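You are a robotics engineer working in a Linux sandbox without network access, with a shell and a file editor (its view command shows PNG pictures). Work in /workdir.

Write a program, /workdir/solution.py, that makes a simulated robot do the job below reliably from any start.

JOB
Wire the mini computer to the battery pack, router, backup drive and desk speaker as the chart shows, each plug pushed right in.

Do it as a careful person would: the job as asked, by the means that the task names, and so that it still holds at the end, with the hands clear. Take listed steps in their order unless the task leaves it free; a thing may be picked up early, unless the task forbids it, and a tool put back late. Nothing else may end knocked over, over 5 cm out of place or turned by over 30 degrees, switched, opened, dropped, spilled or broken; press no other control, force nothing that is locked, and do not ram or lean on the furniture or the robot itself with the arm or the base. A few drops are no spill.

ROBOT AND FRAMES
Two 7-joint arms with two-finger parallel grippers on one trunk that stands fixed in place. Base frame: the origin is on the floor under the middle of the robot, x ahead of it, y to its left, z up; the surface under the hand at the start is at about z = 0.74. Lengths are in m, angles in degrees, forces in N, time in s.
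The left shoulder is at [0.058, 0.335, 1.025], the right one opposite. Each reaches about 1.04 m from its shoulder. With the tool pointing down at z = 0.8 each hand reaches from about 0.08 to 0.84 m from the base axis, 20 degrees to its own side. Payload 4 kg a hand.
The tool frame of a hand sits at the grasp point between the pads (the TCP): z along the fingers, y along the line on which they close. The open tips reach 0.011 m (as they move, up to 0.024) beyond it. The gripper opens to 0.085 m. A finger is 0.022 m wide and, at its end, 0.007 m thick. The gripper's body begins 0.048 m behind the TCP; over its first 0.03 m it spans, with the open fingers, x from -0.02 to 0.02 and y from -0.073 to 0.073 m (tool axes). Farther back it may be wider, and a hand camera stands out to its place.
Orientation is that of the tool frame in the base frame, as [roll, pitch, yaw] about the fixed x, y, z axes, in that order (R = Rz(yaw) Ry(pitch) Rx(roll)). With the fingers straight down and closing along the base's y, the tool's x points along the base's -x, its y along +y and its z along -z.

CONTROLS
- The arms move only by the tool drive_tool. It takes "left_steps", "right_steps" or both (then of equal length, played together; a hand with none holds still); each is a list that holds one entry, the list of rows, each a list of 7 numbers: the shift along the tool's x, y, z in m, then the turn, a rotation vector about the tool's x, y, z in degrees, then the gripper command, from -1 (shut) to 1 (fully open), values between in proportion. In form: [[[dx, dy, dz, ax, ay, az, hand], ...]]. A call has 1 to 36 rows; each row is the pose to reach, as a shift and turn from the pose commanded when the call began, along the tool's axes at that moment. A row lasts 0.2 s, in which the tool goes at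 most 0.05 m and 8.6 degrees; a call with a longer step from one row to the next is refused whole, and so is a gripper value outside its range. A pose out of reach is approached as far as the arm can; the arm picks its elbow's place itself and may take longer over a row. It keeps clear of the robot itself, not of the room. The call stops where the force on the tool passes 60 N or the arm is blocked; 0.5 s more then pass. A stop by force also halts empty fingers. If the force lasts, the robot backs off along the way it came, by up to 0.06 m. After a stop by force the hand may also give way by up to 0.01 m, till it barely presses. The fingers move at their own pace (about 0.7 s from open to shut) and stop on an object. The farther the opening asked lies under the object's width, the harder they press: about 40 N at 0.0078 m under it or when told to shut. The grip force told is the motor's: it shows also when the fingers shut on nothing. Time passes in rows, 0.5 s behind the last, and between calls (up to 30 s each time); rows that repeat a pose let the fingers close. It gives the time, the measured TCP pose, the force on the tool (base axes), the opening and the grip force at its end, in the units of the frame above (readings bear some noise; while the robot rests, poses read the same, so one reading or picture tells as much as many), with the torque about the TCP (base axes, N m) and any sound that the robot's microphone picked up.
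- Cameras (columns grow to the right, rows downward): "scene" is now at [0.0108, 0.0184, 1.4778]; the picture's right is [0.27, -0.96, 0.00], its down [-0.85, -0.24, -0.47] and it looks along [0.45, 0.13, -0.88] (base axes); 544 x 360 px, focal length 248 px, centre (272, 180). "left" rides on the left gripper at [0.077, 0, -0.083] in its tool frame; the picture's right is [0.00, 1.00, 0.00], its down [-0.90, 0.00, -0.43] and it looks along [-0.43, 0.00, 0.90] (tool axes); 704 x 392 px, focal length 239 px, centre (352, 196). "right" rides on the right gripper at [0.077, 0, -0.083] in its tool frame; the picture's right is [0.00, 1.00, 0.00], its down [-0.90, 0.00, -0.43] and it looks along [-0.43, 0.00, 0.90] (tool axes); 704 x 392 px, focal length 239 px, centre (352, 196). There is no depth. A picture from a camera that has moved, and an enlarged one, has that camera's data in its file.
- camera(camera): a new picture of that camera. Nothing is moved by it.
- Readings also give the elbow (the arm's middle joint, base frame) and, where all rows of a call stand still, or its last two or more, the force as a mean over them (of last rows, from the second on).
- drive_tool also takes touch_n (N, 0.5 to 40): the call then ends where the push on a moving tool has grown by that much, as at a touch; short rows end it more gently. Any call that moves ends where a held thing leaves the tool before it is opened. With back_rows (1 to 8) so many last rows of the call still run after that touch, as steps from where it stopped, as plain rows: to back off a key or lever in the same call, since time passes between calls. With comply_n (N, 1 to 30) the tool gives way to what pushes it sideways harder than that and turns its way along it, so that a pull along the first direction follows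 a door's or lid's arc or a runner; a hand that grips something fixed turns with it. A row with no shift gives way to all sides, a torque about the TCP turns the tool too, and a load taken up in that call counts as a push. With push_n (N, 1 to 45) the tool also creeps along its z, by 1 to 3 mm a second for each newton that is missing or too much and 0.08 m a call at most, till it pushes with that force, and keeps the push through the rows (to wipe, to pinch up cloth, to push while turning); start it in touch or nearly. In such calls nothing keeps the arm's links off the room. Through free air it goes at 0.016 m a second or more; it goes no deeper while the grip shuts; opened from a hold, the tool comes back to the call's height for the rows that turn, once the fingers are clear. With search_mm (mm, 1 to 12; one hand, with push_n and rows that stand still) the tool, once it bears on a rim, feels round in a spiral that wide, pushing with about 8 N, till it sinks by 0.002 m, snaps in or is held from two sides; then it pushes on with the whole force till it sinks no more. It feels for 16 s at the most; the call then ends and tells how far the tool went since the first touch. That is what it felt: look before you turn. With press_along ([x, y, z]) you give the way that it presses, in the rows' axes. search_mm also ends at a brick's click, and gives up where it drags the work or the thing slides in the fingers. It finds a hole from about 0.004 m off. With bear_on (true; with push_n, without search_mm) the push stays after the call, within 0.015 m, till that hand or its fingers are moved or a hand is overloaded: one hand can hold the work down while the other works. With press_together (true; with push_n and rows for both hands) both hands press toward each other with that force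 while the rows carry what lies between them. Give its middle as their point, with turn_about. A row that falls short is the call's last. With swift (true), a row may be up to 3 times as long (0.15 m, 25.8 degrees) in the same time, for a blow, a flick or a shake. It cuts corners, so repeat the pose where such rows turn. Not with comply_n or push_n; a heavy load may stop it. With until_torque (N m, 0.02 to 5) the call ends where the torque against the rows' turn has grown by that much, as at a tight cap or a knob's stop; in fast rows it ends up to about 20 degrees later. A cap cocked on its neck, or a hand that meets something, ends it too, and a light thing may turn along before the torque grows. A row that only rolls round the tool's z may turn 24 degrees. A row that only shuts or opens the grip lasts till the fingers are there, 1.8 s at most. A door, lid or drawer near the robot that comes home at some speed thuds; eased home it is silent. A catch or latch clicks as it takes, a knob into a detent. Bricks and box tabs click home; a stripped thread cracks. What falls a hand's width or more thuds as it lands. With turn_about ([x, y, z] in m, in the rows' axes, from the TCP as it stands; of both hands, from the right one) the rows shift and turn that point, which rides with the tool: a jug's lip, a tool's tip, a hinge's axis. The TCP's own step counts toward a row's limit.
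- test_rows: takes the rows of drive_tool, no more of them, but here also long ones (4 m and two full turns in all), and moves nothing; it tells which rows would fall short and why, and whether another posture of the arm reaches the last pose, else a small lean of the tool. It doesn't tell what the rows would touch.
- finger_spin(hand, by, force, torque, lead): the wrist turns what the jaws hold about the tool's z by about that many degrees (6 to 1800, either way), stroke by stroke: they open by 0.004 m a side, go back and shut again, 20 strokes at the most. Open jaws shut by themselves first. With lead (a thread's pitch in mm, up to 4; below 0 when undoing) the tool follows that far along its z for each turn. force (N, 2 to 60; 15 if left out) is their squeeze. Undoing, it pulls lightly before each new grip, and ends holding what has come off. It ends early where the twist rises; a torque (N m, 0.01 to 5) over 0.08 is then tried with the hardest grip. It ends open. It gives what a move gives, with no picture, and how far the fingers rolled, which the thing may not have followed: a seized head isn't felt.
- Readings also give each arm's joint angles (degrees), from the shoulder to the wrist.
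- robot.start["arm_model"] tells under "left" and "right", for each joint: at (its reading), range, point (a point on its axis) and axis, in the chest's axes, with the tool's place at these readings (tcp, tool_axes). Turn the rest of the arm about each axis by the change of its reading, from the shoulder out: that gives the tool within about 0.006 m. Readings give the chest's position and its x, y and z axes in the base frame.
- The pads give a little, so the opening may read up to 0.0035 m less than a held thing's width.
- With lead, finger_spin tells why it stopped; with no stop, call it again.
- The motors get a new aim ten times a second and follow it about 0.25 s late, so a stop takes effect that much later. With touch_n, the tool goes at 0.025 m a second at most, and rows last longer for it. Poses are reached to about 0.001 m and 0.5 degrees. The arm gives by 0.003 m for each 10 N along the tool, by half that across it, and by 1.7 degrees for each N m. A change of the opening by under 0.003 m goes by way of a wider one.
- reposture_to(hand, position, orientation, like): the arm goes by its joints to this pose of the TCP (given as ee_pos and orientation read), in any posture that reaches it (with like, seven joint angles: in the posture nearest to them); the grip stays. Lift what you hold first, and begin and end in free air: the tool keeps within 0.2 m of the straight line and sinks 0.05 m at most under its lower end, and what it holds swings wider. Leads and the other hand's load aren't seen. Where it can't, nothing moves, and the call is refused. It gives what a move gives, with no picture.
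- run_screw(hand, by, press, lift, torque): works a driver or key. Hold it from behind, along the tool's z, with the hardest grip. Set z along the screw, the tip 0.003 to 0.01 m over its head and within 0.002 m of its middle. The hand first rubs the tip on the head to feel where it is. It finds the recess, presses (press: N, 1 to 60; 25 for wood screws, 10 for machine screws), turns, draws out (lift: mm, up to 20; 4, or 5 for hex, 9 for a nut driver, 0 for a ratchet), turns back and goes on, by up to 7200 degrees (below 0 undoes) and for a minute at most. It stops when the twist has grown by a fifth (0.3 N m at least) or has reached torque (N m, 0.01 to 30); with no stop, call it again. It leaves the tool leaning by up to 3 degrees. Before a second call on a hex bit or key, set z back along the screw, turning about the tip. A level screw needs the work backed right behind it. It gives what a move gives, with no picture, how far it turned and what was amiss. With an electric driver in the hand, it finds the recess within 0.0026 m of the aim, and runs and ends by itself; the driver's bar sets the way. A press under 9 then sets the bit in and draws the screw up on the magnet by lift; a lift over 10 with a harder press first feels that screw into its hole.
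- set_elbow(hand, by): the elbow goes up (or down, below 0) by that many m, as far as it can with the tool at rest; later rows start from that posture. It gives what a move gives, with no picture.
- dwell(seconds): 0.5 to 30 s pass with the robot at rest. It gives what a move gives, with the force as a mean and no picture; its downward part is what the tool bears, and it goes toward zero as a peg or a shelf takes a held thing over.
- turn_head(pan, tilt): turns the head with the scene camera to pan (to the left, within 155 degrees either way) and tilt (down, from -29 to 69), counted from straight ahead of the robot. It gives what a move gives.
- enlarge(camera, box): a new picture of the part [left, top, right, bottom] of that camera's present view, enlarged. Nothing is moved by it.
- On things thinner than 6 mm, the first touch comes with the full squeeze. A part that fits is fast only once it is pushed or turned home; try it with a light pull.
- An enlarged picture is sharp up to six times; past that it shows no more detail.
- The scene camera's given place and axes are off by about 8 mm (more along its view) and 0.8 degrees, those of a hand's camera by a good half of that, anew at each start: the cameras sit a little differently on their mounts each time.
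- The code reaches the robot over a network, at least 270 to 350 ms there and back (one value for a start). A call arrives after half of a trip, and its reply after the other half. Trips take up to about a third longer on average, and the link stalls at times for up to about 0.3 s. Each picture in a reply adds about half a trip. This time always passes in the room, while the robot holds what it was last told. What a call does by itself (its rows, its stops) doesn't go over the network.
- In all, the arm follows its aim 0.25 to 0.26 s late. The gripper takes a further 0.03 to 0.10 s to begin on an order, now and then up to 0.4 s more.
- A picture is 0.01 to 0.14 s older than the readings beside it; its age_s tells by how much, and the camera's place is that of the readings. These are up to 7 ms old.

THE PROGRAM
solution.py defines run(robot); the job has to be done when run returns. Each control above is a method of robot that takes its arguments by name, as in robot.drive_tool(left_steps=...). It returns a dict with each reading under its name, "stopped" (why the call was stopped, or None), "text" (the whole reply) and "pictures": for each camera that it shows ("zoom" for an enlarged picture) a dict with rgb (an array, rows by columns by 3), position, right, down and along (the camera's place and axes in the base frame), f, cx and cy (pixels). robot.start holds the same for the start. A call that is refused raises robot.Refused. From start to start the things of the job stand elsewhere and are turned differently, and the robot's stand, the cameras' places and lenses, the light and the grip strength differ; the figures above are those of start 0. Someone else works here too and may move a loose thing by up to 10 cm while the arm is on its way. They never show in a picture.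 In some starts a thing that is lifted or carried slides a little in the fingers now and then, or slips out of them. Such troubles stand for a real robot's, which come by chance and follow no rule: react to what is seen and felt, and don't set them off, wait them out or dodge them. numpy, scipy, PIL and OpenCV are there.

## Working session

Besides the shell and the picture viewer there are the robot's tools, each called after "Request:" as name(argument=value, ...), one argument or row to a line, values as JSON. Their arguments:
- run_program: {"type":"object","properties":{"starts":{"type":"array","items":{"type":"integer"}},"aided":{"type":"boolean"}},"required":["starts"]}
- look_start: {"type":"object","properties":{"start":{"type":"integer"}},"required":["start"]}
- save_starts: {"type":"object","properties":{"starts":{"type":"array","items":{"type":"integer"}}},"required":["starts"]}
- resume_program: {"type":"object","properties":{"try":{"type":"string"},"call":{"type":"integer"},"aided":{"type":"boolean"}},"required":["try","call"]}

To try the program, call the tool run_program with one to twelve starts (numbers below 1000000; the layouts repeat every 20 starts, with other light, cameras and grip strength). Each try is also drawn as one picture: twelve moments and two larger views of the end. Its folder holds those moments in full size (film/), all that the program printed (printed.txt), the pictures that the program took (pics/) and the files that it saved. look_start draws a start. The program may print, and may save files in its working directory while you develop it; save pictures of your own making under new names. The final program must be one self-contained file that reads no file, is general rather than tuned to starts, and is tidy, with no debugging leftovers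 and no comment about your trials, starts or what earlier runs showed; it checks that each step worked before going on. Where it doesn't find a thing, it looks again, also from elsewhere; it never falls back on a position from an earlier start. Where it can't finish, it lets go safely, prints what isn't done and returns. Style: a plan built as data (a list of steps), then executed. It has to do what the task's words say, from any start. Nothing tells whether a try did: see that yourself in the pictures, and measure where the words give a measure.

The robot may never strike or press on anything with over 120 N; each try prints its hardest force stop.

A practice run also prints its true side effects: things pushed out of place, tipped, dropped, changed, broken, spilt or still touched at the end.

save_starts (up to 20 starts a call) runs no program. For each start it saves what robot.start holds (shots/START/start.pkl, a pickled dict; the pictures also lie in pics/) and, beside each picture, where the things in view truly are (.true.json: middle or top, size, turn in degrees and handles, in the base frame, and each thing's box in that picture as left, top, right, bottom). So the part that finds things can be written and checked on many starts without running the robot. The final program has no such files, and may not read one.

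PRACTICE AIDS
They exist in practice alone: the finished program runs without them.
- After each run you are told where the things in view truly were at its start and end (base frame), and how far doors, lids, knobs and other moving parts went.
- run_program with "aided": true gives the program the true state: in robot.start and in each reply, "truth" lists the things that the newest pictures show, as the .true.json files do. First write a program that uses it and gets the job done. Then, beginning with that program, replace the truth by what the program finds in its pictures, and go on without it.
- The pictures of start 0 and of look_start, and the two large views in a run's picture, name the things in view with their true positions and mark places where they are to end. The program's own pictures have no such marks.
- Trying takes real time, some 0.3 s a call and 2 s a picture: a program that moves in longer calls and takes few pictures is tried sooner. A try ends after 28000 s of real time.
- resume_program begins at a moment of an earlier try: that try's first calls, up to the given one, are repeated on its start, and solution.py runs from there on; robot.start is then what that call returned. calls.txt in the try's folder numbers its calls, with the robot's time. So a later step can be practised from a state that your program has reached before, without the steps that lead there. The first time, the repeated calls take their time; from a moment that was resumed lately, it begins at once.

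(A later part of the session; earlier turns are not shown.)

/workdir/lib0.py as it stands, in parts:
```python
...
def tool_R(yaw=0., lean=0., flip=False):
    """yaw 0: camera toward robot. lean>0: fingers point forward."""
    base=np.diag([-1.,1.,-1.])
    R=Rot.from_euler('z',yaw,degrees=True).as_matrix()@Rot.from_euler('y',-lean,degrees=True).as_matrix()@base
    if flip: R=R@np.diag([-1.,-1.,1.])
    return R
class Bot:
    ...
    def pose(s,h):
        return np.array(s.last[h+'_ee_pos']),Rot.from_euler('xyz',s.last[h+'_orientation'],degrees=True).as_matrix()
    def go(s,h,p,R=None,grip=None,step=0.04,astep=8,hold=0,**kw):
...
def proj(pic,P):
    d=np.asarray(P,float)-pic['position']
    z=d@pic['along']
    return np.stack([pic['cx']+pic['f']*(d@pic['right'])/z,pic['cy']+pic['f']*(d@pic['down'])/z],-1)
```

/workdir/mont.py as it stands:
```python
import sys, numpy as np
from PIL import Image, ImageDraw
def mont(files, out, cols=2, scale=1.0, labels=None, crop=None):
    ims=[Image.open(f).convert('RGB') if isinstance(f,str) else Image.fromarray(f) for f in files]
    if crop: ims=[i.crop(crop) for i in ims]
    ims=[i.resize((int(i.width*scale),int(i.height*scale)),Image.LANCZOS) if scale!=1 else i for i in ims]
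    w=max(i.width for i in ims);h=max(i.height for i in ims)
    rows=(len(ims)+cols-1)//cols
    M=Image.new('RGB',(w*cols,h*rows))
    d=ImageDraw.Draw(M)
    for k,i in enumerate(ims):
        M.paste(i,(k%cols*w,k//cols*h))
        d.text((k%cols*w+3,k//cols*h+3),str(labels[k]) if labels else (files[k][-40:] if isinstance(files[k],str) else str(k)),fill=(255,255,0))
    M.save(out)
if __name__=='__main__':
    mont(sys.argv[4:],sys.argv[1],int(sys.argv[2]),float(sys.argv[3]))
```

Request:
run_program(
  starts=[0,1,2,3,4,5],
  aided=true,
)

```text
start 0: the program ran to its end; ended at 39 s after 32 calls; force stops 0; side effects: none; picture: runs/003_start0/film.png
truly, at the start (base frame, m): power lead middle [0.385, 0.35, 0.742]; power plug middle [0.509, 0.308, 0.746], turned -127.0 degrees; power plug middle [0.461, 0.244, 0.746], turned -127.0 degrees; network lead middle [0.401, 0.009, 0.743]; network plug middle [0.522, 0.062, 0.746], turned -84.0 degrees; network plug middle [0.53, -0.018, 0.746], turned -84.0 degrees; data lead middle [0.335, -0.034, 0.743]; data plug middle [0.45, 0.028, 0.745], turned -80.0 degrees; data plug middle [0.464, -0.051, 0.745], turned -80.0 degrees; audio lead middle [0.364, -0.2, 0.742]; audio plug middle [0.495, -0.184, 0.745], turned -101.0 degrees; audio plug middle [0.48, -0.263, 0.745], turned -101.0 degrees; router middle [0.641, 0.171, 0.805], turned -93.0 degrees; battery pack middle [0.637, 0.318, 0.797], turned -82.0 degrees; backup drive middle [0.631, -0.226, 0.81], turned -104.0 degrees; desk speaker middle [0.64, -0.358, 0.815], turned -83.0 degrees
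truly, at the end (base frame, m): power lead middle [0.385, 0.35, 0.742]; power plug middle [0.509, 0.308, 0.746], turned -127.0 degrees; power plug middle [0.461, 0.244, 0.746], turned -127.0 degrees; network lead middle [0.401, 0.009, 0.743]; network plug middle [0.522, 0.062, 0.746], turned -84.0 degrees; network plug middle [0.53, -0.018, 0.746], turned -84.0 degrees; data lead middle [0.335, -0.034, 0.743]; data plug middle [0.45, 0.028, 0.745], turned -80.0 degrees; data plug middle [0.464, -0.051, 0.745], turned -80.0 degrees; audio lead middle [0.364, -0.2, 0.742]; audio plug middle [0.495, -0.184, 0.745], turned -101.0 degrees; audio plug middle [0.48, -0.263, 0.745], turned -101.0 degrees; note pack middle [0.442, -0.55, 0.785], turned -90.0 degrees; desk speaker middle [0.64, -0.358, 0.815], turned -83.0 degrees; battery pack middle [0.637, 0.318, 0.797], turned -82.0 degrees; backup drive middle [0.631, -0.226, 0.81], turned -104.0 degrees

start 1: the program crashed; ended at 2 s after 2 calls; force stops 0; side effects: none; picture: runs/003_start1/film.png
truly, at the start (base frame, m): power lead middle [0.369, 0.274, 0.742]; power plug middle [0.498, 0.292, 0.746], turned -100.0 degrees; power plug middle [0.485, 0.213, 0.746], turned -100.0 degrees; network lead middle [0.332, 0.088, 0.743]; network plug middle [0.46, 0.121, 0.746], turned -93.0 degrees; network plug middle [0.456, 0.042, 0.746], turned -93.0 degrees; data lead middle [0.393, -0.029, 0.742]; data plug middle [0.523, -0.034, 0.745], turned -110.0 degrees; data plug middle [0.496, -0.109, 0.745], turned -110.0 degrees; audio lead middle [0.382, -0.352, 0.742]; audio plug middle [0.507, -0.309, 0.745], turned -89.0 degrees; audio plug middle [0.509, -0.389, 0.745], turned -89.0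 degrees; backup drive middle [0.628, -0.206, 0.81], turned -86.0 degrees; desk speaker middle [0.632, -0.357, 0.815], turned -83.0 degrees; mini computer middle [0.641, -0.029, 0.779], turned -90.0 degrees; wiring chart middle [0.781, -0.02, 1.033], turned -90.0 degrees
truly, at the end (base frame, m): power lead middle [0.369, 0.274, 0.742]; power plug middle [0.498, 0.292, 0.746], turned -100.0 degrees; power plug middle [0.485, 0.213, 0.746], turned -100.0 degrees; network lead middle [0.332, 0.088, 0.743]; network plug middle [0.46, 0.121, 0.746], turned -93.0 degrees; network plug middle [0.456, 0.042, 0.746], turned -93.0 degrees; data lead middle [0.393, -0.029, 0.742]; data plug middle [0.523, -0.034, 0.745], turned -110.0 degrees; data plug middle [0.496, -0.109, 0.745], turned -110.0 degrees; audio lead middle [0.382, -0.352, 0.742]; audio plug middle [0.507, -0.309, 0.745], turned -89.0 degrees; audio plug middle [0.509, -0.389, 0.745], turned -89.0 degrees; backup drive middle [0.628, -0.206, 0.81], turned -86.0 degrees; desk speaker middle [0.632, -0.357, 0.815], turned -83.0 degrees; router middle [0.634, 0.163, 0.805], turned -87.0 degrees; mini computer middle [0.641, -0.029, 0.779], turned -90.0 degrees
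Traceback (most recent call last):
  File "solution.py", line 53, in run
    t=T[n]; yaw=t['yaw']+90; a=np.array([np.cos(np.radians(yaw)),np.sin(np.radians(yaw)),0])
      ~^^^
KeyError: 'battery pack'

start 2: the program ran to its end; ended at 41 s after 32 calls; force stops 0; side effects: none; picture: runs/003_start2/film.png
truly, at the start (base frame, m): power lead middle [0.49, 0.245, 0.742]; power plug middle [0.596, 0.321, 0.746], turned -72.0 degrees; power plug middle [0.621, 0.245, 0.746], turned -72.0 degrees; network lead middle [0.447, 0.046, 0.743]; network plug middle [0.572, 0.087, 0.746], turned -89.0 degrees; network plug middle [0.573, 0.007, 0.746], turned -89.0 degrees; data lead middle [0.418, 0.009, 0.742]; data plug middle [0.542, 0.048, 0.745], turned -90.0 degrees; data plug middle [0.541, -0.032, 0.745], turned -90.0 degrees; audio lead middle [0.444, -0.195, 0.742]; audio plug middle [0.557, -0.125, 0.745], turned -76.0 degrees; audio plug middle [0.576, -0.202, 0.745], turned -76.0 degrees; backup drive middle [0.733, -0.16, 0.81], turned -83.0 degrees; router middle [0.736, 0.23, 0.805], turned -95.0 degrees; battery pack middle [0.717, 0.377, 0.797], turned -91.0 degrees; desk speaker middle [0.739, -0.296, 0.815], turned -99.0 degrees
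truly, at the end (base frame, m): power lead middle [0.49, 0.245, 0.742]; power plug middle [0.596, 0.321, 0.746], turned -72.0 degrees; power plug middle [0.621, 0.245, 0.746], turned -72.0 degrees; network lead middle [0.447, 0.046, 0.743]; network plug middle [0.572, 0.087, 0.746], turned -89.0 degrees; network plug middle [0.573, 0.007, 0.746], turned -89.0 degrees; data lead middle [0.418, 0.009, 0.742]; data plug middle [0.542, 0.048, 0.745], turned -90.0 degrees; data plug middle [0.541, -0.032, 0.745], turned -90.0 degrees; audio lead middle [0.444, -0.195, 0.742]; audio plug middle [0.557, -0.125, 0.745], turned -76.0 degrees; audio plug middle [0.576, -0.202, 0.745], turned -76.0 degrees; note pack middle [0.542, -0.5, 0.785], turned -90.0 degrees; felt wiper middle [0.452, -0.55, 0.765], turned -90.0 degrees; tab pack middle [0.542, -0.6, 0.785], turned -90.0 degrees; basket divider middle [0.627, -0.545, 0.788], turned 0.0 degrees

start 3: the program ran to its end; ended at 42 s after 32 calls; force stops 0; side effects: none; picture: runs/003_start3/film.png
truly, at the start (base frame, m): power lead middle [0.294, 0.109, 0.742]; power plug middle [0.413, 0.161, 0.746], turned -84.0 degrees; power plug middle [0.421, 0.081, 0.746], turned -84.0 degrees; network lead middle [0.336, -0.095, 0.743]; network plug middle [0.454, -0.036, 0.746], turned -81.0 degrees; network plug middle [0.466, -0.115, 0.746], turned -81.0 degrees; data lead middle [0.294, -0.218, 0.742]; data plug middle [0.418, -0.179, 0.745], turned -91.0 degrees; data plug middle [0.417, -0.259, 0.745], turned -91.0 degrees; audio lead middle [0.322, -0.463, 0.742]; audio plug middle [0.441, -0.405, 0.745], turned -82.0 degrees; audio plug middle [0.453, -0.485, 0.745], turned -82.0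 degrees; desk speaker middle [0.59, -0.419, 0.815], turned -88.0 degrees; backup drive middle [0.586, -0.301, 0.81], turned -102.0 degrees; router middle [0.577, 0.078, 0.805], turned -89.0 degrees; desk calendar middle [0.537, -0.695, 0.85], turned -90.0 degrees
truly, at the end (base frame, m): power lead middle [0.294, 0.109, 0.742]; power plug middle [0.413, 0.161, 0.746], turned -84.0 degrees; power plug middle [0.421, 0.081, 0.746], turned -84.0 degrees; network lead middle [0.336, -0.095, 0.743]; network plug middle [0.454, -0.036, 0.746], turned -81.0 degrees; network plug middle [0.466, -0.115, 0.746], turned -81.0 degrees; data lead middle [0.294, -0.218, 0.742]; data plug middle [0.418, -0.179, 0.745], turned -91.0 degrees; data plug middle [0.417, -0.259, 0.745], turned -91.0 degrees; audio lead middle [0.322, -0.463, 0.742]; audio plug middle [0.441, -0.405, 0.745], turned -82.0 degrees; audio plug middle [0.453, -0.485, 0.745], turned -82.0 degrees; backup drive middle [0.586, -0.301, 0.81], turned -102.0 degrees; desk speaker middle [0.59, -0.419, 0.815], turned -88.0 degrees; battery pack middle [0.571, 0.221, 0.797], turned -85.0 degrees; note pack middle [0.392, -0.65, 0.785], turned -90.0 degrees

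start 4: the program ran to its end; ended at 40 s after 32 calls; force stops 0; side effects: none; picture: runs/003_start4/film.png
truly, at the start (base frame, m): power lead middle [0.228, 0.162, 0.742]; power plug middle [0.348, 0.213, 0.746], turned -85.0 degrees; power plug middle [0.355, 0.133, 0.746], turned -85.0 degrees; network lead middle [0.323, -0.007, 0.743]; network plug middle [0.434, 0.064, 0.746], turned -75.0 degrees; network plug middle [0.455, -0.013, 0.746], turned -75.0 degrees; data lead middle [0.283, -0.144, 0.742]; data plug middle [0.402, -0.091, 0.745], turned -84.0 degrees; data plug middle [0.41, -0.17, 0.745], turned -84.0 degrees; audio lead middle [0.328, -0.292, 0.742]; audio plug middle [0.453, -0.246, 0.745], turned -87.0 degrees; audio plug middle [0.456, -0.326, 0.745], turned -87.0 degrees; backup drive middle [0.579, -0.27, 0.81], turned -89.0 degrees; desk speaker middle [0.579, -0.389, 0.815], turned -105.0 degrees; router middle [0.57, 0.117, 0.805], turned -93.0 degrees; wiring chart middle [0.731, -0.07, 1.033], turned -90.0 degrees
truly, at the end (base frame, m): power lead middle [0.228, 0.162, 0.742]; power plug middle [0.348, 0.213, 0.746], turned -85.0 degrees; power plug middle [0.355, 0.133, 0.746], turned -85.0 degrees; network lead middle [0.323, -0.007, 0.743]; network plug middle [0.434, 0.064, 0.746], turned -75.0 degrees; network plug middle [0.455, -0.013, 0.746], turned -75.0 degrees; data lead middle [0.283, -0.144, 0.742]; data plug middle [0.402, -0.091, 0.745], turned -84.0 degrees; data plug middle [0.41, -0.17, 0.745], turned -84.0 degrees; audio lead middle [0.328, -0.292, 0.742]; audio plug middle [0.453, -0.246, 0.745], turned -87.0 degrees; audio plug middle [0.456, -0.326, 0.745], turned -87.0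 degrees; desk speaker middle [0.579, -0.389, 0.815], turned -105.0 degrees; backup drive middle [0.579, -0.27, 0.81], turned -89.0 degrees; battery pack middle [0.595, 0.276, 0.797], turned -90.0 degrees; note pack middle [0.392, -0.6, 0.785], turned -90.0 degrees

start 5: the program ran to its end; ended at 42 s after 32 calls; force stops 0; side effects: none; picture: runs/003_start5/film.png
truly, at the start (base frame, m): power lead middle [0.462, 0.295, 0.742]; power plug middle [0.59, 0.271, 0.746], turned -119.0 degrees; power plug middle [0.551, 0.201, 0.746], turned -119.0 degrees; network lead middle [0.465, -0.004, 0.743]; network plug middle [0.549, 0.097, 0.746], turned -57.0 degrees; network plug middle [0.592, 0.03, 0.746], turned -57.0 degrees; data lead middle [0.451, -0.142, 0.742]; data plug middle [0.567, -0.082, 0.745], turned -81.0 degrees; data plug middle [0.58, -0.161, 0.745], turned -81.0 degrees; audio lead middle [0.402, -0.265, 0.742]; audio plug middle [0.525, -0.217, 0.745], turned -86.0 degrees; audio plug middle [0.53, -0.296, 0.745], turned -86.0 degrees; router middle [0.739, 0.193, 0.805], turned -92.0 degrees; battery pack middle [0.72, 0.324, 0.797], turned -83.0 degrees; mini computer middle [0.739, -0.01, 0.779], turned -90.0 degrees; wiring chart middle [0.882, -0.023, 1.033], turned -89.0 degrees
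truly, at the end (base frame, m): power lead middle [0.462, 0.295, 0.742]; power plug middle [0.59, 0.271, 0.746], turned -119.0 degrees; power plug middle [0.551, 0.201, 0.746], turned -119.0 degrees; network lead middle [0.465, -0.004, 0.743]; network plug middle [0.549, 0.097, 0.746], turned -57.0 degrees; network plug middle [0.592, 0.03, 0.746], turned -57.0 degrees; data lead middle [0.451, -0.142, 0.742]; data plug middle [0.567, -0.082, 0.745], turned -81.0 degrees; data plug middle [0.58, -0.161, 0.745], turned -81.0 degrees; audio lead middle [0.402, -0.265, 0.742]; audio plug middle [0.525, -0.217, 0.745], turned -86.0 degrees; audio plug middle [0.53, -0.296, 0.745], turned -86.0 degrees; note pack middle [0.542, -0.55, 0.785], turned -90.0 degrees; felt wiper middle [0.452, -0.6, 0.765], turned -90.0 degrees; desk speaker middle [0.724, -0.346, 0.815], turned -90.0 degrees; battery pack middle [0.72, 0.324, 0.797], turned -83.0 degrees
```

```bash
cd /workdir; ls runs runs/*start1
```

```text
runs:
002_start0
003_start0
003_start1
003_start2
003_start3
003_start4
003_start5

runs/003_start1:
calls.txt
film
film.png
pics
printed.txt
solution.py
```

```bash
cd /workdir; cat > rect.py <<'E'
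import pickle,glob,sys
from lib0 import *
from mont import mont
def rect(pic,t,res=0.0005,W=None):
    yaw=np.radians(t['yaw']+90); a=np.array([np.cos(yaw),np.sin(yaw),0]); r=np.array([a[1],-a[0],0])
    F=np.array(t['centre'])-0.06*a; F[2]=0.74
    W=W or t['size'][0]/2+0.015
    u,v=np.meshgrid(np.arange(-W,W,res),np.arange(0.15,-0.015,-res))
    uv=proj(pic,F+u[...,None]*r+v[...,None]*np.array([0,0,1.])).astype(np.float32)
    return cv2.remap(pic['rgb'],uv[...,0]-.5,uv[...,1]-.5,cv2.INTER_LINEAR)
if __name__=='__main__':
    rows=[]
    for f in sorted(glob.glob('runs/003*/data.pkl')):
        T,log=pickle.load(open(f,'rb'))
        ims=[rect(p,T[tag],0.0005) for tag,c,p,r in log if c=='zoom'][:5]
        rows.append(np.hstack(ims))
    Image.fromarray(np.vstack(rows)).save('v/a.png')
E
python3 rect.py
```

```text
(no output)
```

View /workdir/v/a.png

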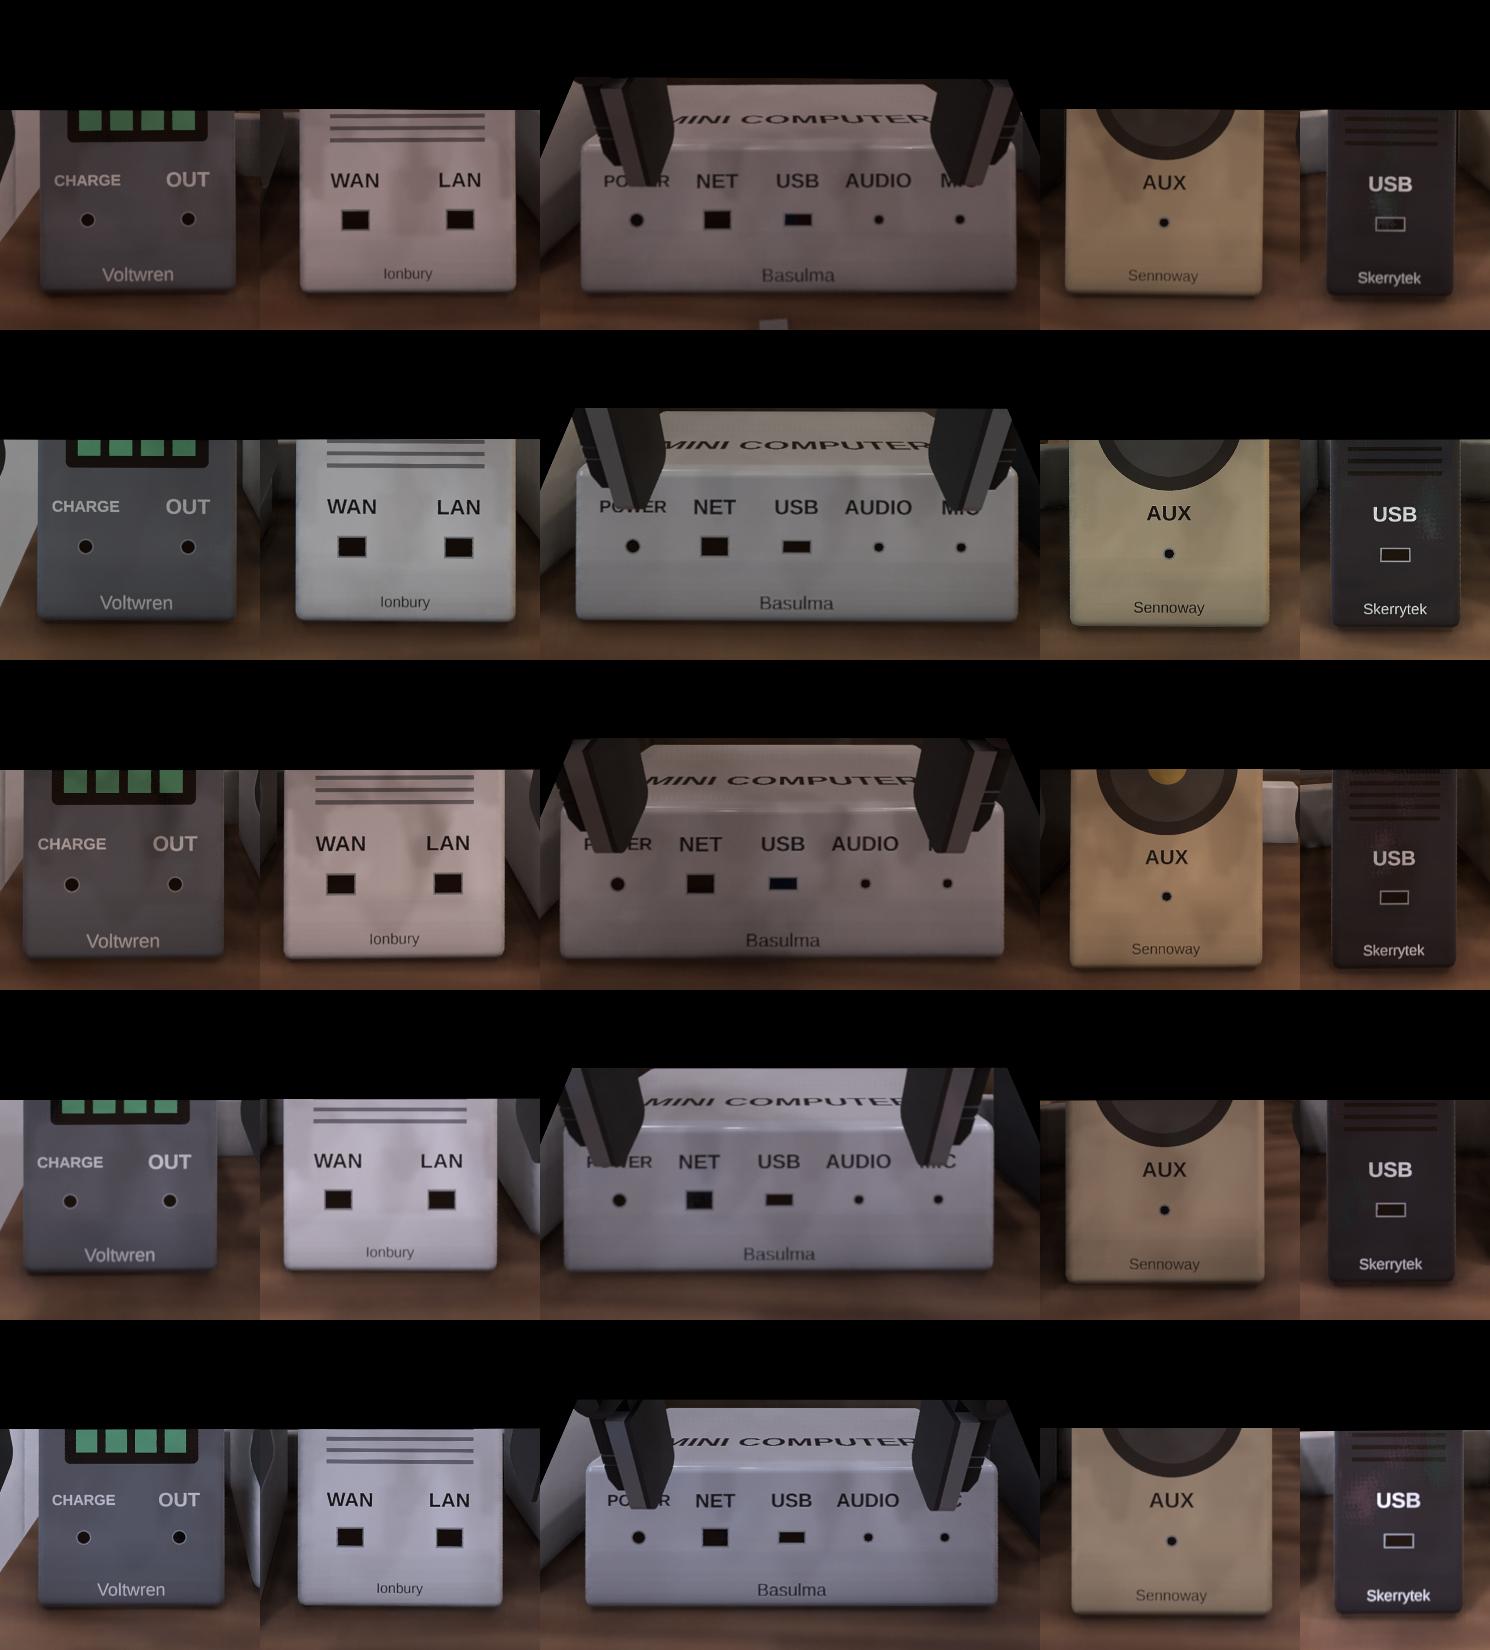

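```bash
cd /workdir; cat > ba.py <<'E'
import pickle,glob,sys
from lib0 import *
from scipy.optimize import least_squares
from scipy import ndimage as ndi
def fix(pic,m):
    C=np.array([pic['right'],pic['down'],pic['along']]).T
    U,_,Vt=np.linalg.svd(C); C=U@Vt
    C2=C@Rot.from_rotvec(m[3:6]).as_matrix()
    return dict(pic,position=pic['position']+C@m[:3],right=C2[:,0],down=C2[:,1],along=C2[:,2],f=pic['f']*(1+(m[6] if len(m)>6 else 0)))
def facept(d,u,z):
    a=np.array([np.cos(d[2]),np.sin(d[2]),0]); r=np.array([a[1],-a[0],0])
    return np.array([d[0],d[1],0.74])+np.asarray(u)[...,None]*r+np.asarray(z)[...,None]*np.array([0,0,1.])
def blobs(pic,d,us,W=0.013,z0=0.038):
    out=[]
    for i,u0 in enumerate(us):
        res=0.0002
        u,v=np.meshgrid(u0+np.arange(-W*1.3,W*1.3,res),z0+np.arange(W,-W,-res))
        uv=proj(pic,facept(d,u,v)).astype(np.float32)
        if uv.min()<1 or uv[...,0].max()>703 or uv[...,1].max()>391: continue
        g=cv2.remap(pic['rgb'].astype(np.float32).mean(2),uv[...,0]-.5,uv[...,1]-.5,cv2.INTER_CUBIC)
        bg=np.median(g); lo=g.min()
        if lo>0.5*bg: continue
        l,n=ndi.label(g<(bg+lo)/2); best=None
        for k in range(1,n+1):
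            m=l==k
            if m[0].any() or m[-1].any() or m[:,0].any() or m[:,-1].any() or m.sum()*res*res<8e-6: continue
            c=np.array([u[m].mean(),v[m].mean()]); dd=np.hypot(c[0]-u0,c[1]-z0)
            if best is None or dd<best[0]: best=(dd,c,np.ptp(u[m]),np.ptp(v[m]))
        if best: out.append((i,proj(pic,facept(d,best[1][0],best[1][1])),best[2],best[3]))
    return out
if __name__=='__main__':
  np.set_printoptions(precision=2,suppress=True,linewidth=200)
  for f in sorted(glob.glob('runs/003*/data.pkl')):
    T,log=pickle.load(open(f,'rb'))
    t=T['mini computer']; yaw=np.radians(t['yaw']+90)
    d0=np.array([t['centre'][0]-0.06*np.cos(yaw),t['centre'][1]-0.06*np.sin(yaw),yaw])
    hand=None; views={'left':[],'right':[]}
    for tag,c,p,r in log:
        if c!='zoom':hand=c
        if tag in('mini computer','cal'): views[hand].append(p)
    for h in views:
        x=np.r_[np.zeros(6),d0,0.0405,0.038]
        for it in range(3):
            us=np.arange(-2,3)*x[9]
            obs=[(p,i,uv,w,hh) for p in views[h] for i,uv,w,hh in blobs(fix(p,x[:6]),x[6:9],us,z0=x[10])]
            def res(x): return np.concatenate([(proj(fix(p,x[:6]),facept(x[6:9],(i-2)*x[9],x[10]))-uv) for p,i,uv,_,_ in obs]+[x[:3]/0.005*.15,x[3:6]/0.008*.15])
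            s=least_squares(res,x,loss='soft_l1',f_scale=0.3,x_scale=0.001); x=s.x
        print(f[9:15],h,len(obs),'rms %.2f'%np.sqrt(np.mean(s.fun**2)),x[:3]*1e3,np.degrees(x[3:6]),'dev err',(x[6:8]-d0[:2])*1e3,'%.2f'%np.degrees(x[8]-d0[2]),x[9:]*1e3)
    print([(i,round(w*1e3,1),round(hh*1e3,1)) for p,i,_,w,hh in obs if p['f']>300])
E
python3 ba.py
```

```text
start0 left 20 rms 0.06 [5.67 0.55 3.06] [-0.27 -0.07  0.32] dev err [-0.71  1.52] -0.38 [39.5  42.11]
start0 right 20 rms 0.08 [2.01 2.71 0.53] [ 0.23 -0.75 -0.27] dev err [-1.58  1.88] -0.61 [40.02 41.57]
[(0, np.float64(6.2), np.float64(6.0)), (1, np.float64(12.6), np.float64(8.4)), (2, np.float64(13.0), np.float64(5.6)), (3, np.float64(4.2), np.float64(3.8)), (4, np.float64(4.0), np.float64(3.8))]
start2 left 20 rms 0.07 [ 4.71 -0.97  6.94] [-0.15 -0.37  0.13] dev err [-0.74  0.35] -0.53 [39.7  40.69]
start2 right 20 rms 0.05 [-1.22  2.92  5.42] [0.38 0.2  0.07] dev err [ 0.02 -0.47] -0.35 [40.07 39.03]
[(0, np.float64(6.6), np.float64(6.4)), (1, np.float64(13.0), np.float64(8.8)), (2, np.float64(13.2), np.float64(5.4)), (3, np.float64(4.4), np.float64(4.4)), (4, np.float64(4.4), np.float64(4.4))]
start3 left 20 rms 0.06 [-3.5   1.6   4.45] [-0.25 -0.19 -0.05] dev err [-0.41 -0.64] 0.30 [39.95 40.96]
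start3 right 20 rms 0.07 [-0.5   3.67 -8.94] [-0.3  -0.35 -0.08] dev err [-0.97 -0.21] 0.29 [40.23 39.22]
[(0, np.float64(6.4), np.float64(6.2)), (1, np.float64(12.8), np.float64(8.8)), (2, np.float64(13.0), np.float64(5.2)), (3, np.float64(4.2), np.float64(4.0)), (4, np.float64(4.2), np.float64(4.0))]
start4 left 20 rms 0.07 [-5.9  -3.01  1.83] [ 0.33  0.12 -0.2 ] dev err [-0.49  0.19] 0.58 [39.99 40.38]
start4 right 20 rms 0.05 [-1.57 -2.59  1.89] [-0.06  0.07  0.13] dev err [-0.74  0.71] 0.01 [40.61 37.52]
[(0, np.float64(6.2), np.float64(6.4)), (1, np.float64(13.0), np.float64(8.8)), (2, np.float64(13.2), np.float64(5.4)), (3, np.float64(4.4), np.float64(4.2)), (4, np.float64(4.2), np.float64(4.2))]
start5 left 20 rms 0.05 [-2.34 -0.04 -4.78] [-0.15  0.38 -0.31] dev err [ 0.8  -1.44] 0.50 [39.18 42.33]
start5 right 20 rms 0.07 [1.15 1.3  7.63] [-0.17  0.01 -0.07] dev err [ 1.61 -0.79] 0.38 [39.85 40.09]
[(0, np.float64(6.2), np.float64(6.0)), (1, np.float64(12.6), np.float64(8.6)), (2, np.float64(13.0), np.float64(5.4)), (3, np.float64(4.2), np.float64(4.0)), (4, np.float64(4.2), np.float64(3.8))]
```

```bash
cd /workdir
cat > ex3.py <<'E'
from scipy.optimize import least_squares
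from scipy import ndimage as ndi
np.set_printoptions(precision=2,suppress=True,linewidth=200)
def fix(pic,m):
    C=np.array([pic['right'],pic['down'],pic['along']]).T
    U,_,Vt=np.linalg.svd(C); C=U@Vt
    C2=C@Rot.from_rotvec(m[3:6]).as_matrix()
    return dict(pic,position=pic['position']+C@m[:3],right=C2[:,0],down=C2[:,1],along=C2[:,2])
def facept(d,u,z):
    a=np.array([np.cos(d[2]),np.sin(d[2]),0]); r=np.array([a[1],-a[0],0])
    return np.array([d[0],d[1],0.74])+np.asarray(u)[...,None]*r+np.asarray(z)[...,None]*np.array([0,0,1.])
def blobs(pic,d,us,W=0.013,z0=0.04):
    out=[]
    for i,u0 in enumerate(us):
        res=0.0002
        u,v=np.meshgrid(u0+np.arange(-W*1.3,W*1.3,res),z0+np.arange(W,-W,-res))
        uv=proj(pic,facept(d,u,v)).astype(np.float32)
        if uv.min()<1 or uv[...,0].max()>703 or uv[...,1].max()>391: continue
        g=cv2.remap(pic['rgb'].astype(np.float32).mean(2),uv[...,0]-.5,uv[...,1]-.5,cv2.INTER_CUBIC)
        bg=np.median(g); lo=g.min()
        if lo>0.5*bg: continue
        l,n=ndi.label(g<(bg+lo)/2); best=None
        for k in range(1,n+1):
            m=l==k
            if m[0].any() or m[-1].any() or m[:,0].any() or m[:,-1].any() or m.sum()*res*res<8e-6: continue
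            c=np.array([u[m].mean(),v[m].mean()]); dd=np.hypot(c[0]-u0,c[1]-z0)
            if best is None or dd<best[0]: best=(dd,c)
        if best: out.append((i,proj(pic,facept(d,best[1][0],best[1][1]))))
    return out
def zoom_on(robot,h,pic,P,k):
    u,v=proj(pic,P); w,hh=704/k,392/k
    l=min(max(u-w/2,0),704-w); t=min(max(v-hh/2,0),392-hh)
    return robot.enlarge(camera=h,box=[l,t,l+w,t+hh])
def vec(yaw): return np.array([np.cos(np.radians(yaw)),np.sin(np.radians(yaw)),0])
Z=np.array([0,0,1.])
class Ex:
    def __init__(s,robot):
        s.robot=robot; s.b=Bot(robot); s.T={}; s.log=[]; s.plugs={}; s.m={}
        s.keep(robot.start,'start')
    def keep(s,r,tag):
        pl={}
        for t in r.get('truth',[]):
            if 'plug' not in t['name']: s.T[t['name']]=t
            else: pl.setdefault(t['name'],[]).append(t)
        s.plugs.update(pl)
        for c,p in r['pictures'].items(): s.log.append((tag,c,p,{k:v for k,v in r.items() if k not in('pictures','text')}))
        return r
    def dev(s,n):
        t=s.T[n]; yaw=t['yaw']+90; F=np.array(t['centre'])-0.06*vec(yaw); return np.array([F[0],F[1],np.radians(yaw)])
    def cam(s,h,tag): return s.keep(s.robot.camera(camera=h),tag)['pictures'][h]
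    def show(s,h,tag):
        r=s.b.last; p,R=s.b.pose(h); pc,Rc=s.b.cmd[h]
        extra=[l for l in r['text'].split('\n') if not l.startswith(('left','right','chest','head','clock'))]
        print(tag,'t',r['clock'],'p',p*1e3,'err',(p-pc)*1e3,Rot.from_matrix(R@Rc.T).as_rotvec(degrees=True),'F',r[h+'_force'],'w',r[h+'_gripper_width'],r[h+'_finger_force'],extra)
    def cal(s,h):
        sg=1 if h=='left' else -1
        s.b.go(h,[0.40,sg*0.12-0.02,1.05],tool_R(0,15),hold=1); s.cam(h,'survey')
        d0=s.dev('mini computer'); F=facept(d0,0,0.04); yaw=np.degrees(d0[2]); views=[]
        for yw,ln,back,up in ((-30*sg,10,0.09,0.11),(20*sg,10,0.09,0.11),(0,25,0.07,0.08),(0,0,0.05,0.16)):
            s.b.go(h,F-back*vec(yaw+yw)+up*Z,tool_R(yaw+yw,ln),hold=2); views.append(s.cam(h,'cal'))
        x=np.r_[np.zeros(6),d0]; us=np.arange(-2,3)*0.04
        for it in range(3):
            obs=[(p,i,uv) for p in views for i,uv in blobs(fix(p,x[:6]),x[6:9],us)]
            def res(x): return np.concatenate([(proj(fix(p,x[:6]),facept(x[6:9],us[i],0.04))-uv) for p,i,uv in obs]+[x[:3]/0.005*.1,x[3:6]/0.008*.1])
            o=least_squares(res,x,loss='soft_l1',f_scale=0.3,x_scale=0.001); x=o.x
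        print(h,len(obs),'rms %.2f'%np.sqrt(np.mean(o.fun**2)),x[:3]*1e3,np.degrees(x[3:6]),'dev',x[6:8]*1e3,np.degrees(x[8]),'truth',d0[:2]*1e3,np.degrees(d0[2]))
        s.m[h]=x[:6]; s.d=x[6:]
    def fine(s,h,p,R):
        s.b.go(h,p,R,hold=2)
        for k in range(2):
            q,Q=s.b.pose(h); pc,Rc=s.b.cmd[h]
            if np.linalg.norm(q-p)<0.0002: break
            s.b.go(h,pc+p-q,R@Q.T@Rc,hold=2)
LEAN=18
def run(robot):
    e=Ex(robot); b=e.b; h='left'
    e.cal('right'); b.go('right',[0.40,-0.3,1.0],tool_R(0,0)); e.cal('left')
    for name,u,sel in (('network plug',-0.04,min),('power plug',-0.08,min)):
        b.go(h,[0.40,0.12,1.0],tool_R(0,15),hold=1); e.cam(h,'survey')
        t=sel(e.plugs[name],key=lambda t:t['centre'][1]); print(t)
        yaw=t['yaw']+90; R=tool_R(yaw,LEAN); c=np.array(t['centre']); c[2]=0.74+t['size'][1]/2
        tips=c-0.002*vec(yaw); tips[2]=0.74+0.011*np.sin(np.radians(LEAN))
        P=tips-0.024*R[:,2]
        b.go(h,P+0.05*Z,R,grip=0.032/0.0425-1,hold=3); e.show(h,'above')
        p=e.cam(h,'above'); e.keep(zoom_on(robot,h,p,c,4),'above')
        b.go(h,P+0.005*Z,R,hold=2); e.show(h,'near')
        b.go(h,P-0.004*Z,R,step=0.0005,touch_n=3); e.show(h,'touch')
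        b.go(h,b.pose(h)[0]+0.001*Z,R,hold=2); e.show(h,'up')
        b.go(h,b.cmd[h][0],R,grip=-1,hold=3); e.show(h,'shut')
        p=e.cam(h,'held'); e.keep(zoom_on(robot,h,p,c,4),'held')
        q,Q=b.pose(h); rel=Q.T@(c-q); ax=Q.T@vec(yaw); print('rel',rel*1e3,ax)
        b.go(h,b.cmd[h][0]+0.04*Z,R,hold=2); e.show(h,'lift')
        p=e.cam(h,'lifted'); q,Q=b.pose(h); r=e.keep(zoom_on(robot,h,p,q+Q@rel,4),'lifted'); print([t for t in r['truth'] if t['name']==name])
        S=facept(e.d,u,0.04); yw=np.degrees(e.d[2]); a=vec(yw); R=Rot.from_euler('z',yw-yaw,degrees=True).as_matrix()@Q
        def at(gap): return S-(gap+t['size'][2]/2)*a-R@rel
        e.fine(h,at(0.02),R); e.show(h,'before')
        p=e.cam(h,'before'); e.keep(zoom_on(robot,h,p,S-0.02*a,4),'before')
        o='right'; Ro=tool_R(yw+80,10); b.go(o,S-0.05*a-0.2*vec(yw+80)+0.15*Z,Ro);b.go(o,S-0.05*a-0.13*vec(yw+80)+0.06*Z,Ro,hold=2)
        po=e.cam(o,'side'); e.keep(zoom_on(robot,o,po,S-0.03*a,6),'side')
        e.fine(h,at(0.002),R); e.show(h,'gap2')
        for k in range(16):
            b.go(h,b.cmd[h][0]+0.0015*a,hold=2); e.show(h,'push%d'%k)
            if k==3:
                e.keep(zoom_on(robot,h,p,S-0.02*a,4),'mid')
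            if np.linalg.norm(b.last[h+'_force'])>25: break
        r=e.keep(zoom_on(robot,h,p,S-0.02*a,4),'in'); e.keep(zoom_on(robot,o,po,S-0.03*a,6),'side in'); print([t for t in r['truth'] if t['name'] in(name,'mini computer')])
        b.go(h,b.pose(h)[0],hold=2); e.show(h,'relax')
        b.go(h,b.cmd[h][0],grip=0.03/0.0425-1,hold=3); e.show(h,'open')
        b.go(h,b.cmd[h][0]+0.08*Z-0.02*a,hold=1); 
        e.keep(zoom_on(robot,o,po,S-0.03*a,6),'side free')
        b.go(o,[0.40,-0.3,1.0],tool_R(0,0))
        b.go(h,[0.40,0.12,1.0],tool_R(0,15),hold=1); e.cam(h,'survey'); print(e.plugs[name])
    pickle.dump((e.T,e.log,e.m),open('data.pkl','wb'))
E
cat lib0.py ex3.py > solution.py
```

```text
(no output)
```

Request:
run_program(
  starts=[1],
  aided=true,
)

```text
start 1: the program ran to its end; ended at 171 s after 125 calls; force stops 0; side effects: none; picture: runs/004_start1/film.png
truly, at the start (base frame, m): power lead middle [0.369, 0.274, 0.742]; power plug middle [0.498, 0.292, 0.746], turned -100.0 degrees; power plug middle [0.485, 0.213, 0.746], turned -100.0 degrees; network lead middle [0.332, 0.088, 0.743]; network plug middle [0.46, 0.121, 0.746], turned -93.0 degrees; network plug middle [0.456, 0.042, 0.746], turned -93.0 degrees; data lead middle [0.393, -0.029, 0.742]; data plug middle [0.523, -0.034, 0.745], turned -110.0 degrees; data plug middle [0.496, -0.109, 0.745], turned -110.0 degrees; audio lead middle [0.382, -0.352, 0.742]; audio plug middle [0.507, -0.309, 0.745], turned -89.0 degrees; audio plug middle [0.509, -0.389, 0.745], turned -89.0 degrees; backup drive middle [0.628, -0.206, 0.81], turned -86.0 degrees; desk speaker middle [0.632, -0.357, 0.815], turned -83.0 degrees; mini computer middle [0.641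, -0.029, 0.779], turned -90.0 degrees; wiring chart middle [0.781, -0.02, 1.033], turned -90.0 degrees
truly, at the end (base frame, m): power lead middle [0.428, 0.139, 0.75]; power plug middle [0.501, 0.291, 0.746], turned -50.0 degrees; power plug middle [0.568, 0.051, 0.778], turned -91.0 degrees; network lead middle [0.406, 0.025, 0.752]; network plug middle [0.463, 0.124, 0.746], turned -76.0 degrees; network plug middle [0.57, 0.011, 0.78], turned -90.0 degrees; data lead middle [0.393, -0.029, 0.742]; data plug middle [0.523, -0.034, 0.745], turned -110.0 degrees; data plug middle [0.496, -0.109, 0.745], turned -110.0 degrees; audio lead middle [0.382, -0.352, 0.742]; audio plug middle [0.507, -0.309, 0.745], turned -89.0 degrees; audio plug middle [0.509, -0.389, 0.745], turned -89.0 degrees; router middle [0.634, 0.163, 0.805], turned -87.0 degrees; desk speaker middle [0.632, -0.357, 0.815], turned -83.0 degrees; backup drive middle [0.628, -0.206, 0.81], turned -86.0 degrees; note pack middle [0.442, -0.55, 0.785], turned -90.0 degrees
3 ] F [-1.1, -2.3, 0.9] w 0.0121 36.1 []
push2 t 140.1 p [548.8  50.6 800. ] err [-0.87 -0.1  -0.5 ] [-0.09  0.4  -0.3 ] F [-2.3, -2.6, 0.6] w 0.0121 35.7 []
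push3 t 141.5 p [550.   50.7 800.1] err [-1.17 -0.   -0.4 ] [-0.09  0.4  -0.3 ] F [-3.4, -2.1, 1.0] w 0.0121 35.5 []
push4 t 143.4 p [550.6  50.7 800.1] err [-2.07  0.   -0.4 ] [ 0.    0.4  -0.17] F [-3.7, -1.1, 1.0] w 0.0121 35.4 []
push5 t 144.9 p [551.   50.8 799.9] err [-3.17  0.1  -0.6 ] [ 0.    0.4  -0.27] F [-4.8, -1.5, 2.9] w 0.0121 35.2 []
push6 t 146.3 p [552.1  50.5 800.1] err [-3.57 -0.2  -0.4 ] [ 0.1   0.6  -0.14] F [-7.0, -0.2, 2.5] w 0.0121 35.6 []
push7 t 147.7 p [552.6  50.3 799.2] err [-4.57 -0.4  -1.3 ] [ 0.1   0.7  -0.14] F [-7.5, 0.0, 3.2] w 0.0121 35.8 []
push8 t 149.2 p [552.7  50.3 799.1] err [-5.97 -0.4  -1.4 ] [ 0.1   0.7  -0.14] F [-8.8, 0.5, 3.5] w 0.0121 36.0 []
push9 t 150.6 p [553.1  50.4 799. ] err [-7.07 -0.29 -1.5 ] [ 0.1   0.8  -0.24] F [-10.3, -0.7, 2.5] w 0.0121 36.2 []
push10 t 152.0 p [554.   50.6 798.6] err [-7.67 -0.09 -1.9 ] [ 0.1   1.   -0.34] F [-12.0, 0.1, 3.1] w 0.0121 36.0 []
push11 t 153.5 p [554.1  50.6 798.6] err [-9.07 -0.09 -1.9 ] [ 0.19  1.1  -0.31] F [-12.9, -0.3, 3.4] w 0.0121 35.8 []
push12 t 154.9 p [555.1  50.8 798.2] err [-9.57  0.11 -2.3 ] [ 0.19  1.1  -0.31] F [-13.4, -0.3, 2.6] w 0.0121 35.3 []
push13 t 156.3 p [556.8  51.1 798.2] err [-9.37  0.41 -2.3 ] [ 0.19  1.2  -0.31] F [-13.7, -0.1, 3.5] w 0.0121 35.7 []
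push14 t 157.7 p [558.5  51.2 798.5] err [-9.17  0.51 -2.  ] [ 0.29  1.1  -0.18] F [-14.3, 0.8, 3.4] w 0.0121 35.9 []
push15 t 159.2 p [559.7  51.1 798.5] err [-9.47  0.41 -2.  ] [ 0.29  1.1  -0.18] F [-14.9, 1.5, 5.7] w 0.0121 35.9 ['heard: snap']
[{'name': 'power plug', 'centre': [0.568, 0.051, 0.778], 'size': [0.012, 0.012, 0.048], 'yaw': -90.0, 'tilt': 97, 'foot_top_z': [0.769, 0.787]}, {'name': 'mini computer', 'centre': [0.642, -0.029, 0.779], 'size': [0.22, 0.12, 0.078], 'yaw': -90.0, 'tilt': 0, 'foot_top_z': [0.74, 0.818]}]
relax t 161.6 p [559.5  51.3 798.2] err [-0.2  0.2 -0.3] [-0.19  0.3  -0.23] F [1.1, -2.7, 0.9] w 0.0121 35.4 []
open t 163.6 p [558.2  52.2 797.3] err [-1.5  1.1 -1.2] [-0.19  0.2  -0.23] F [0.4, 0.6, -0.1] w 0.0305 0.0 []
[{'name': 'power plug', 'centre': [0.501, 0.291, 0.746], 'size': [0.012, 0.012, 0.048], 'yaw': -50.0, 'tilt': 90, 'foot_top_z': [0.74, 0.752]}, {'name': 'power plug', 'centre': [0.568, 0.051, 0.778], 'size': [0.012, 0.012, 0.048], 'yaw': -91.0, 'tilt': 95, 'foot_top_z': [0.77, 0.787]}]
```

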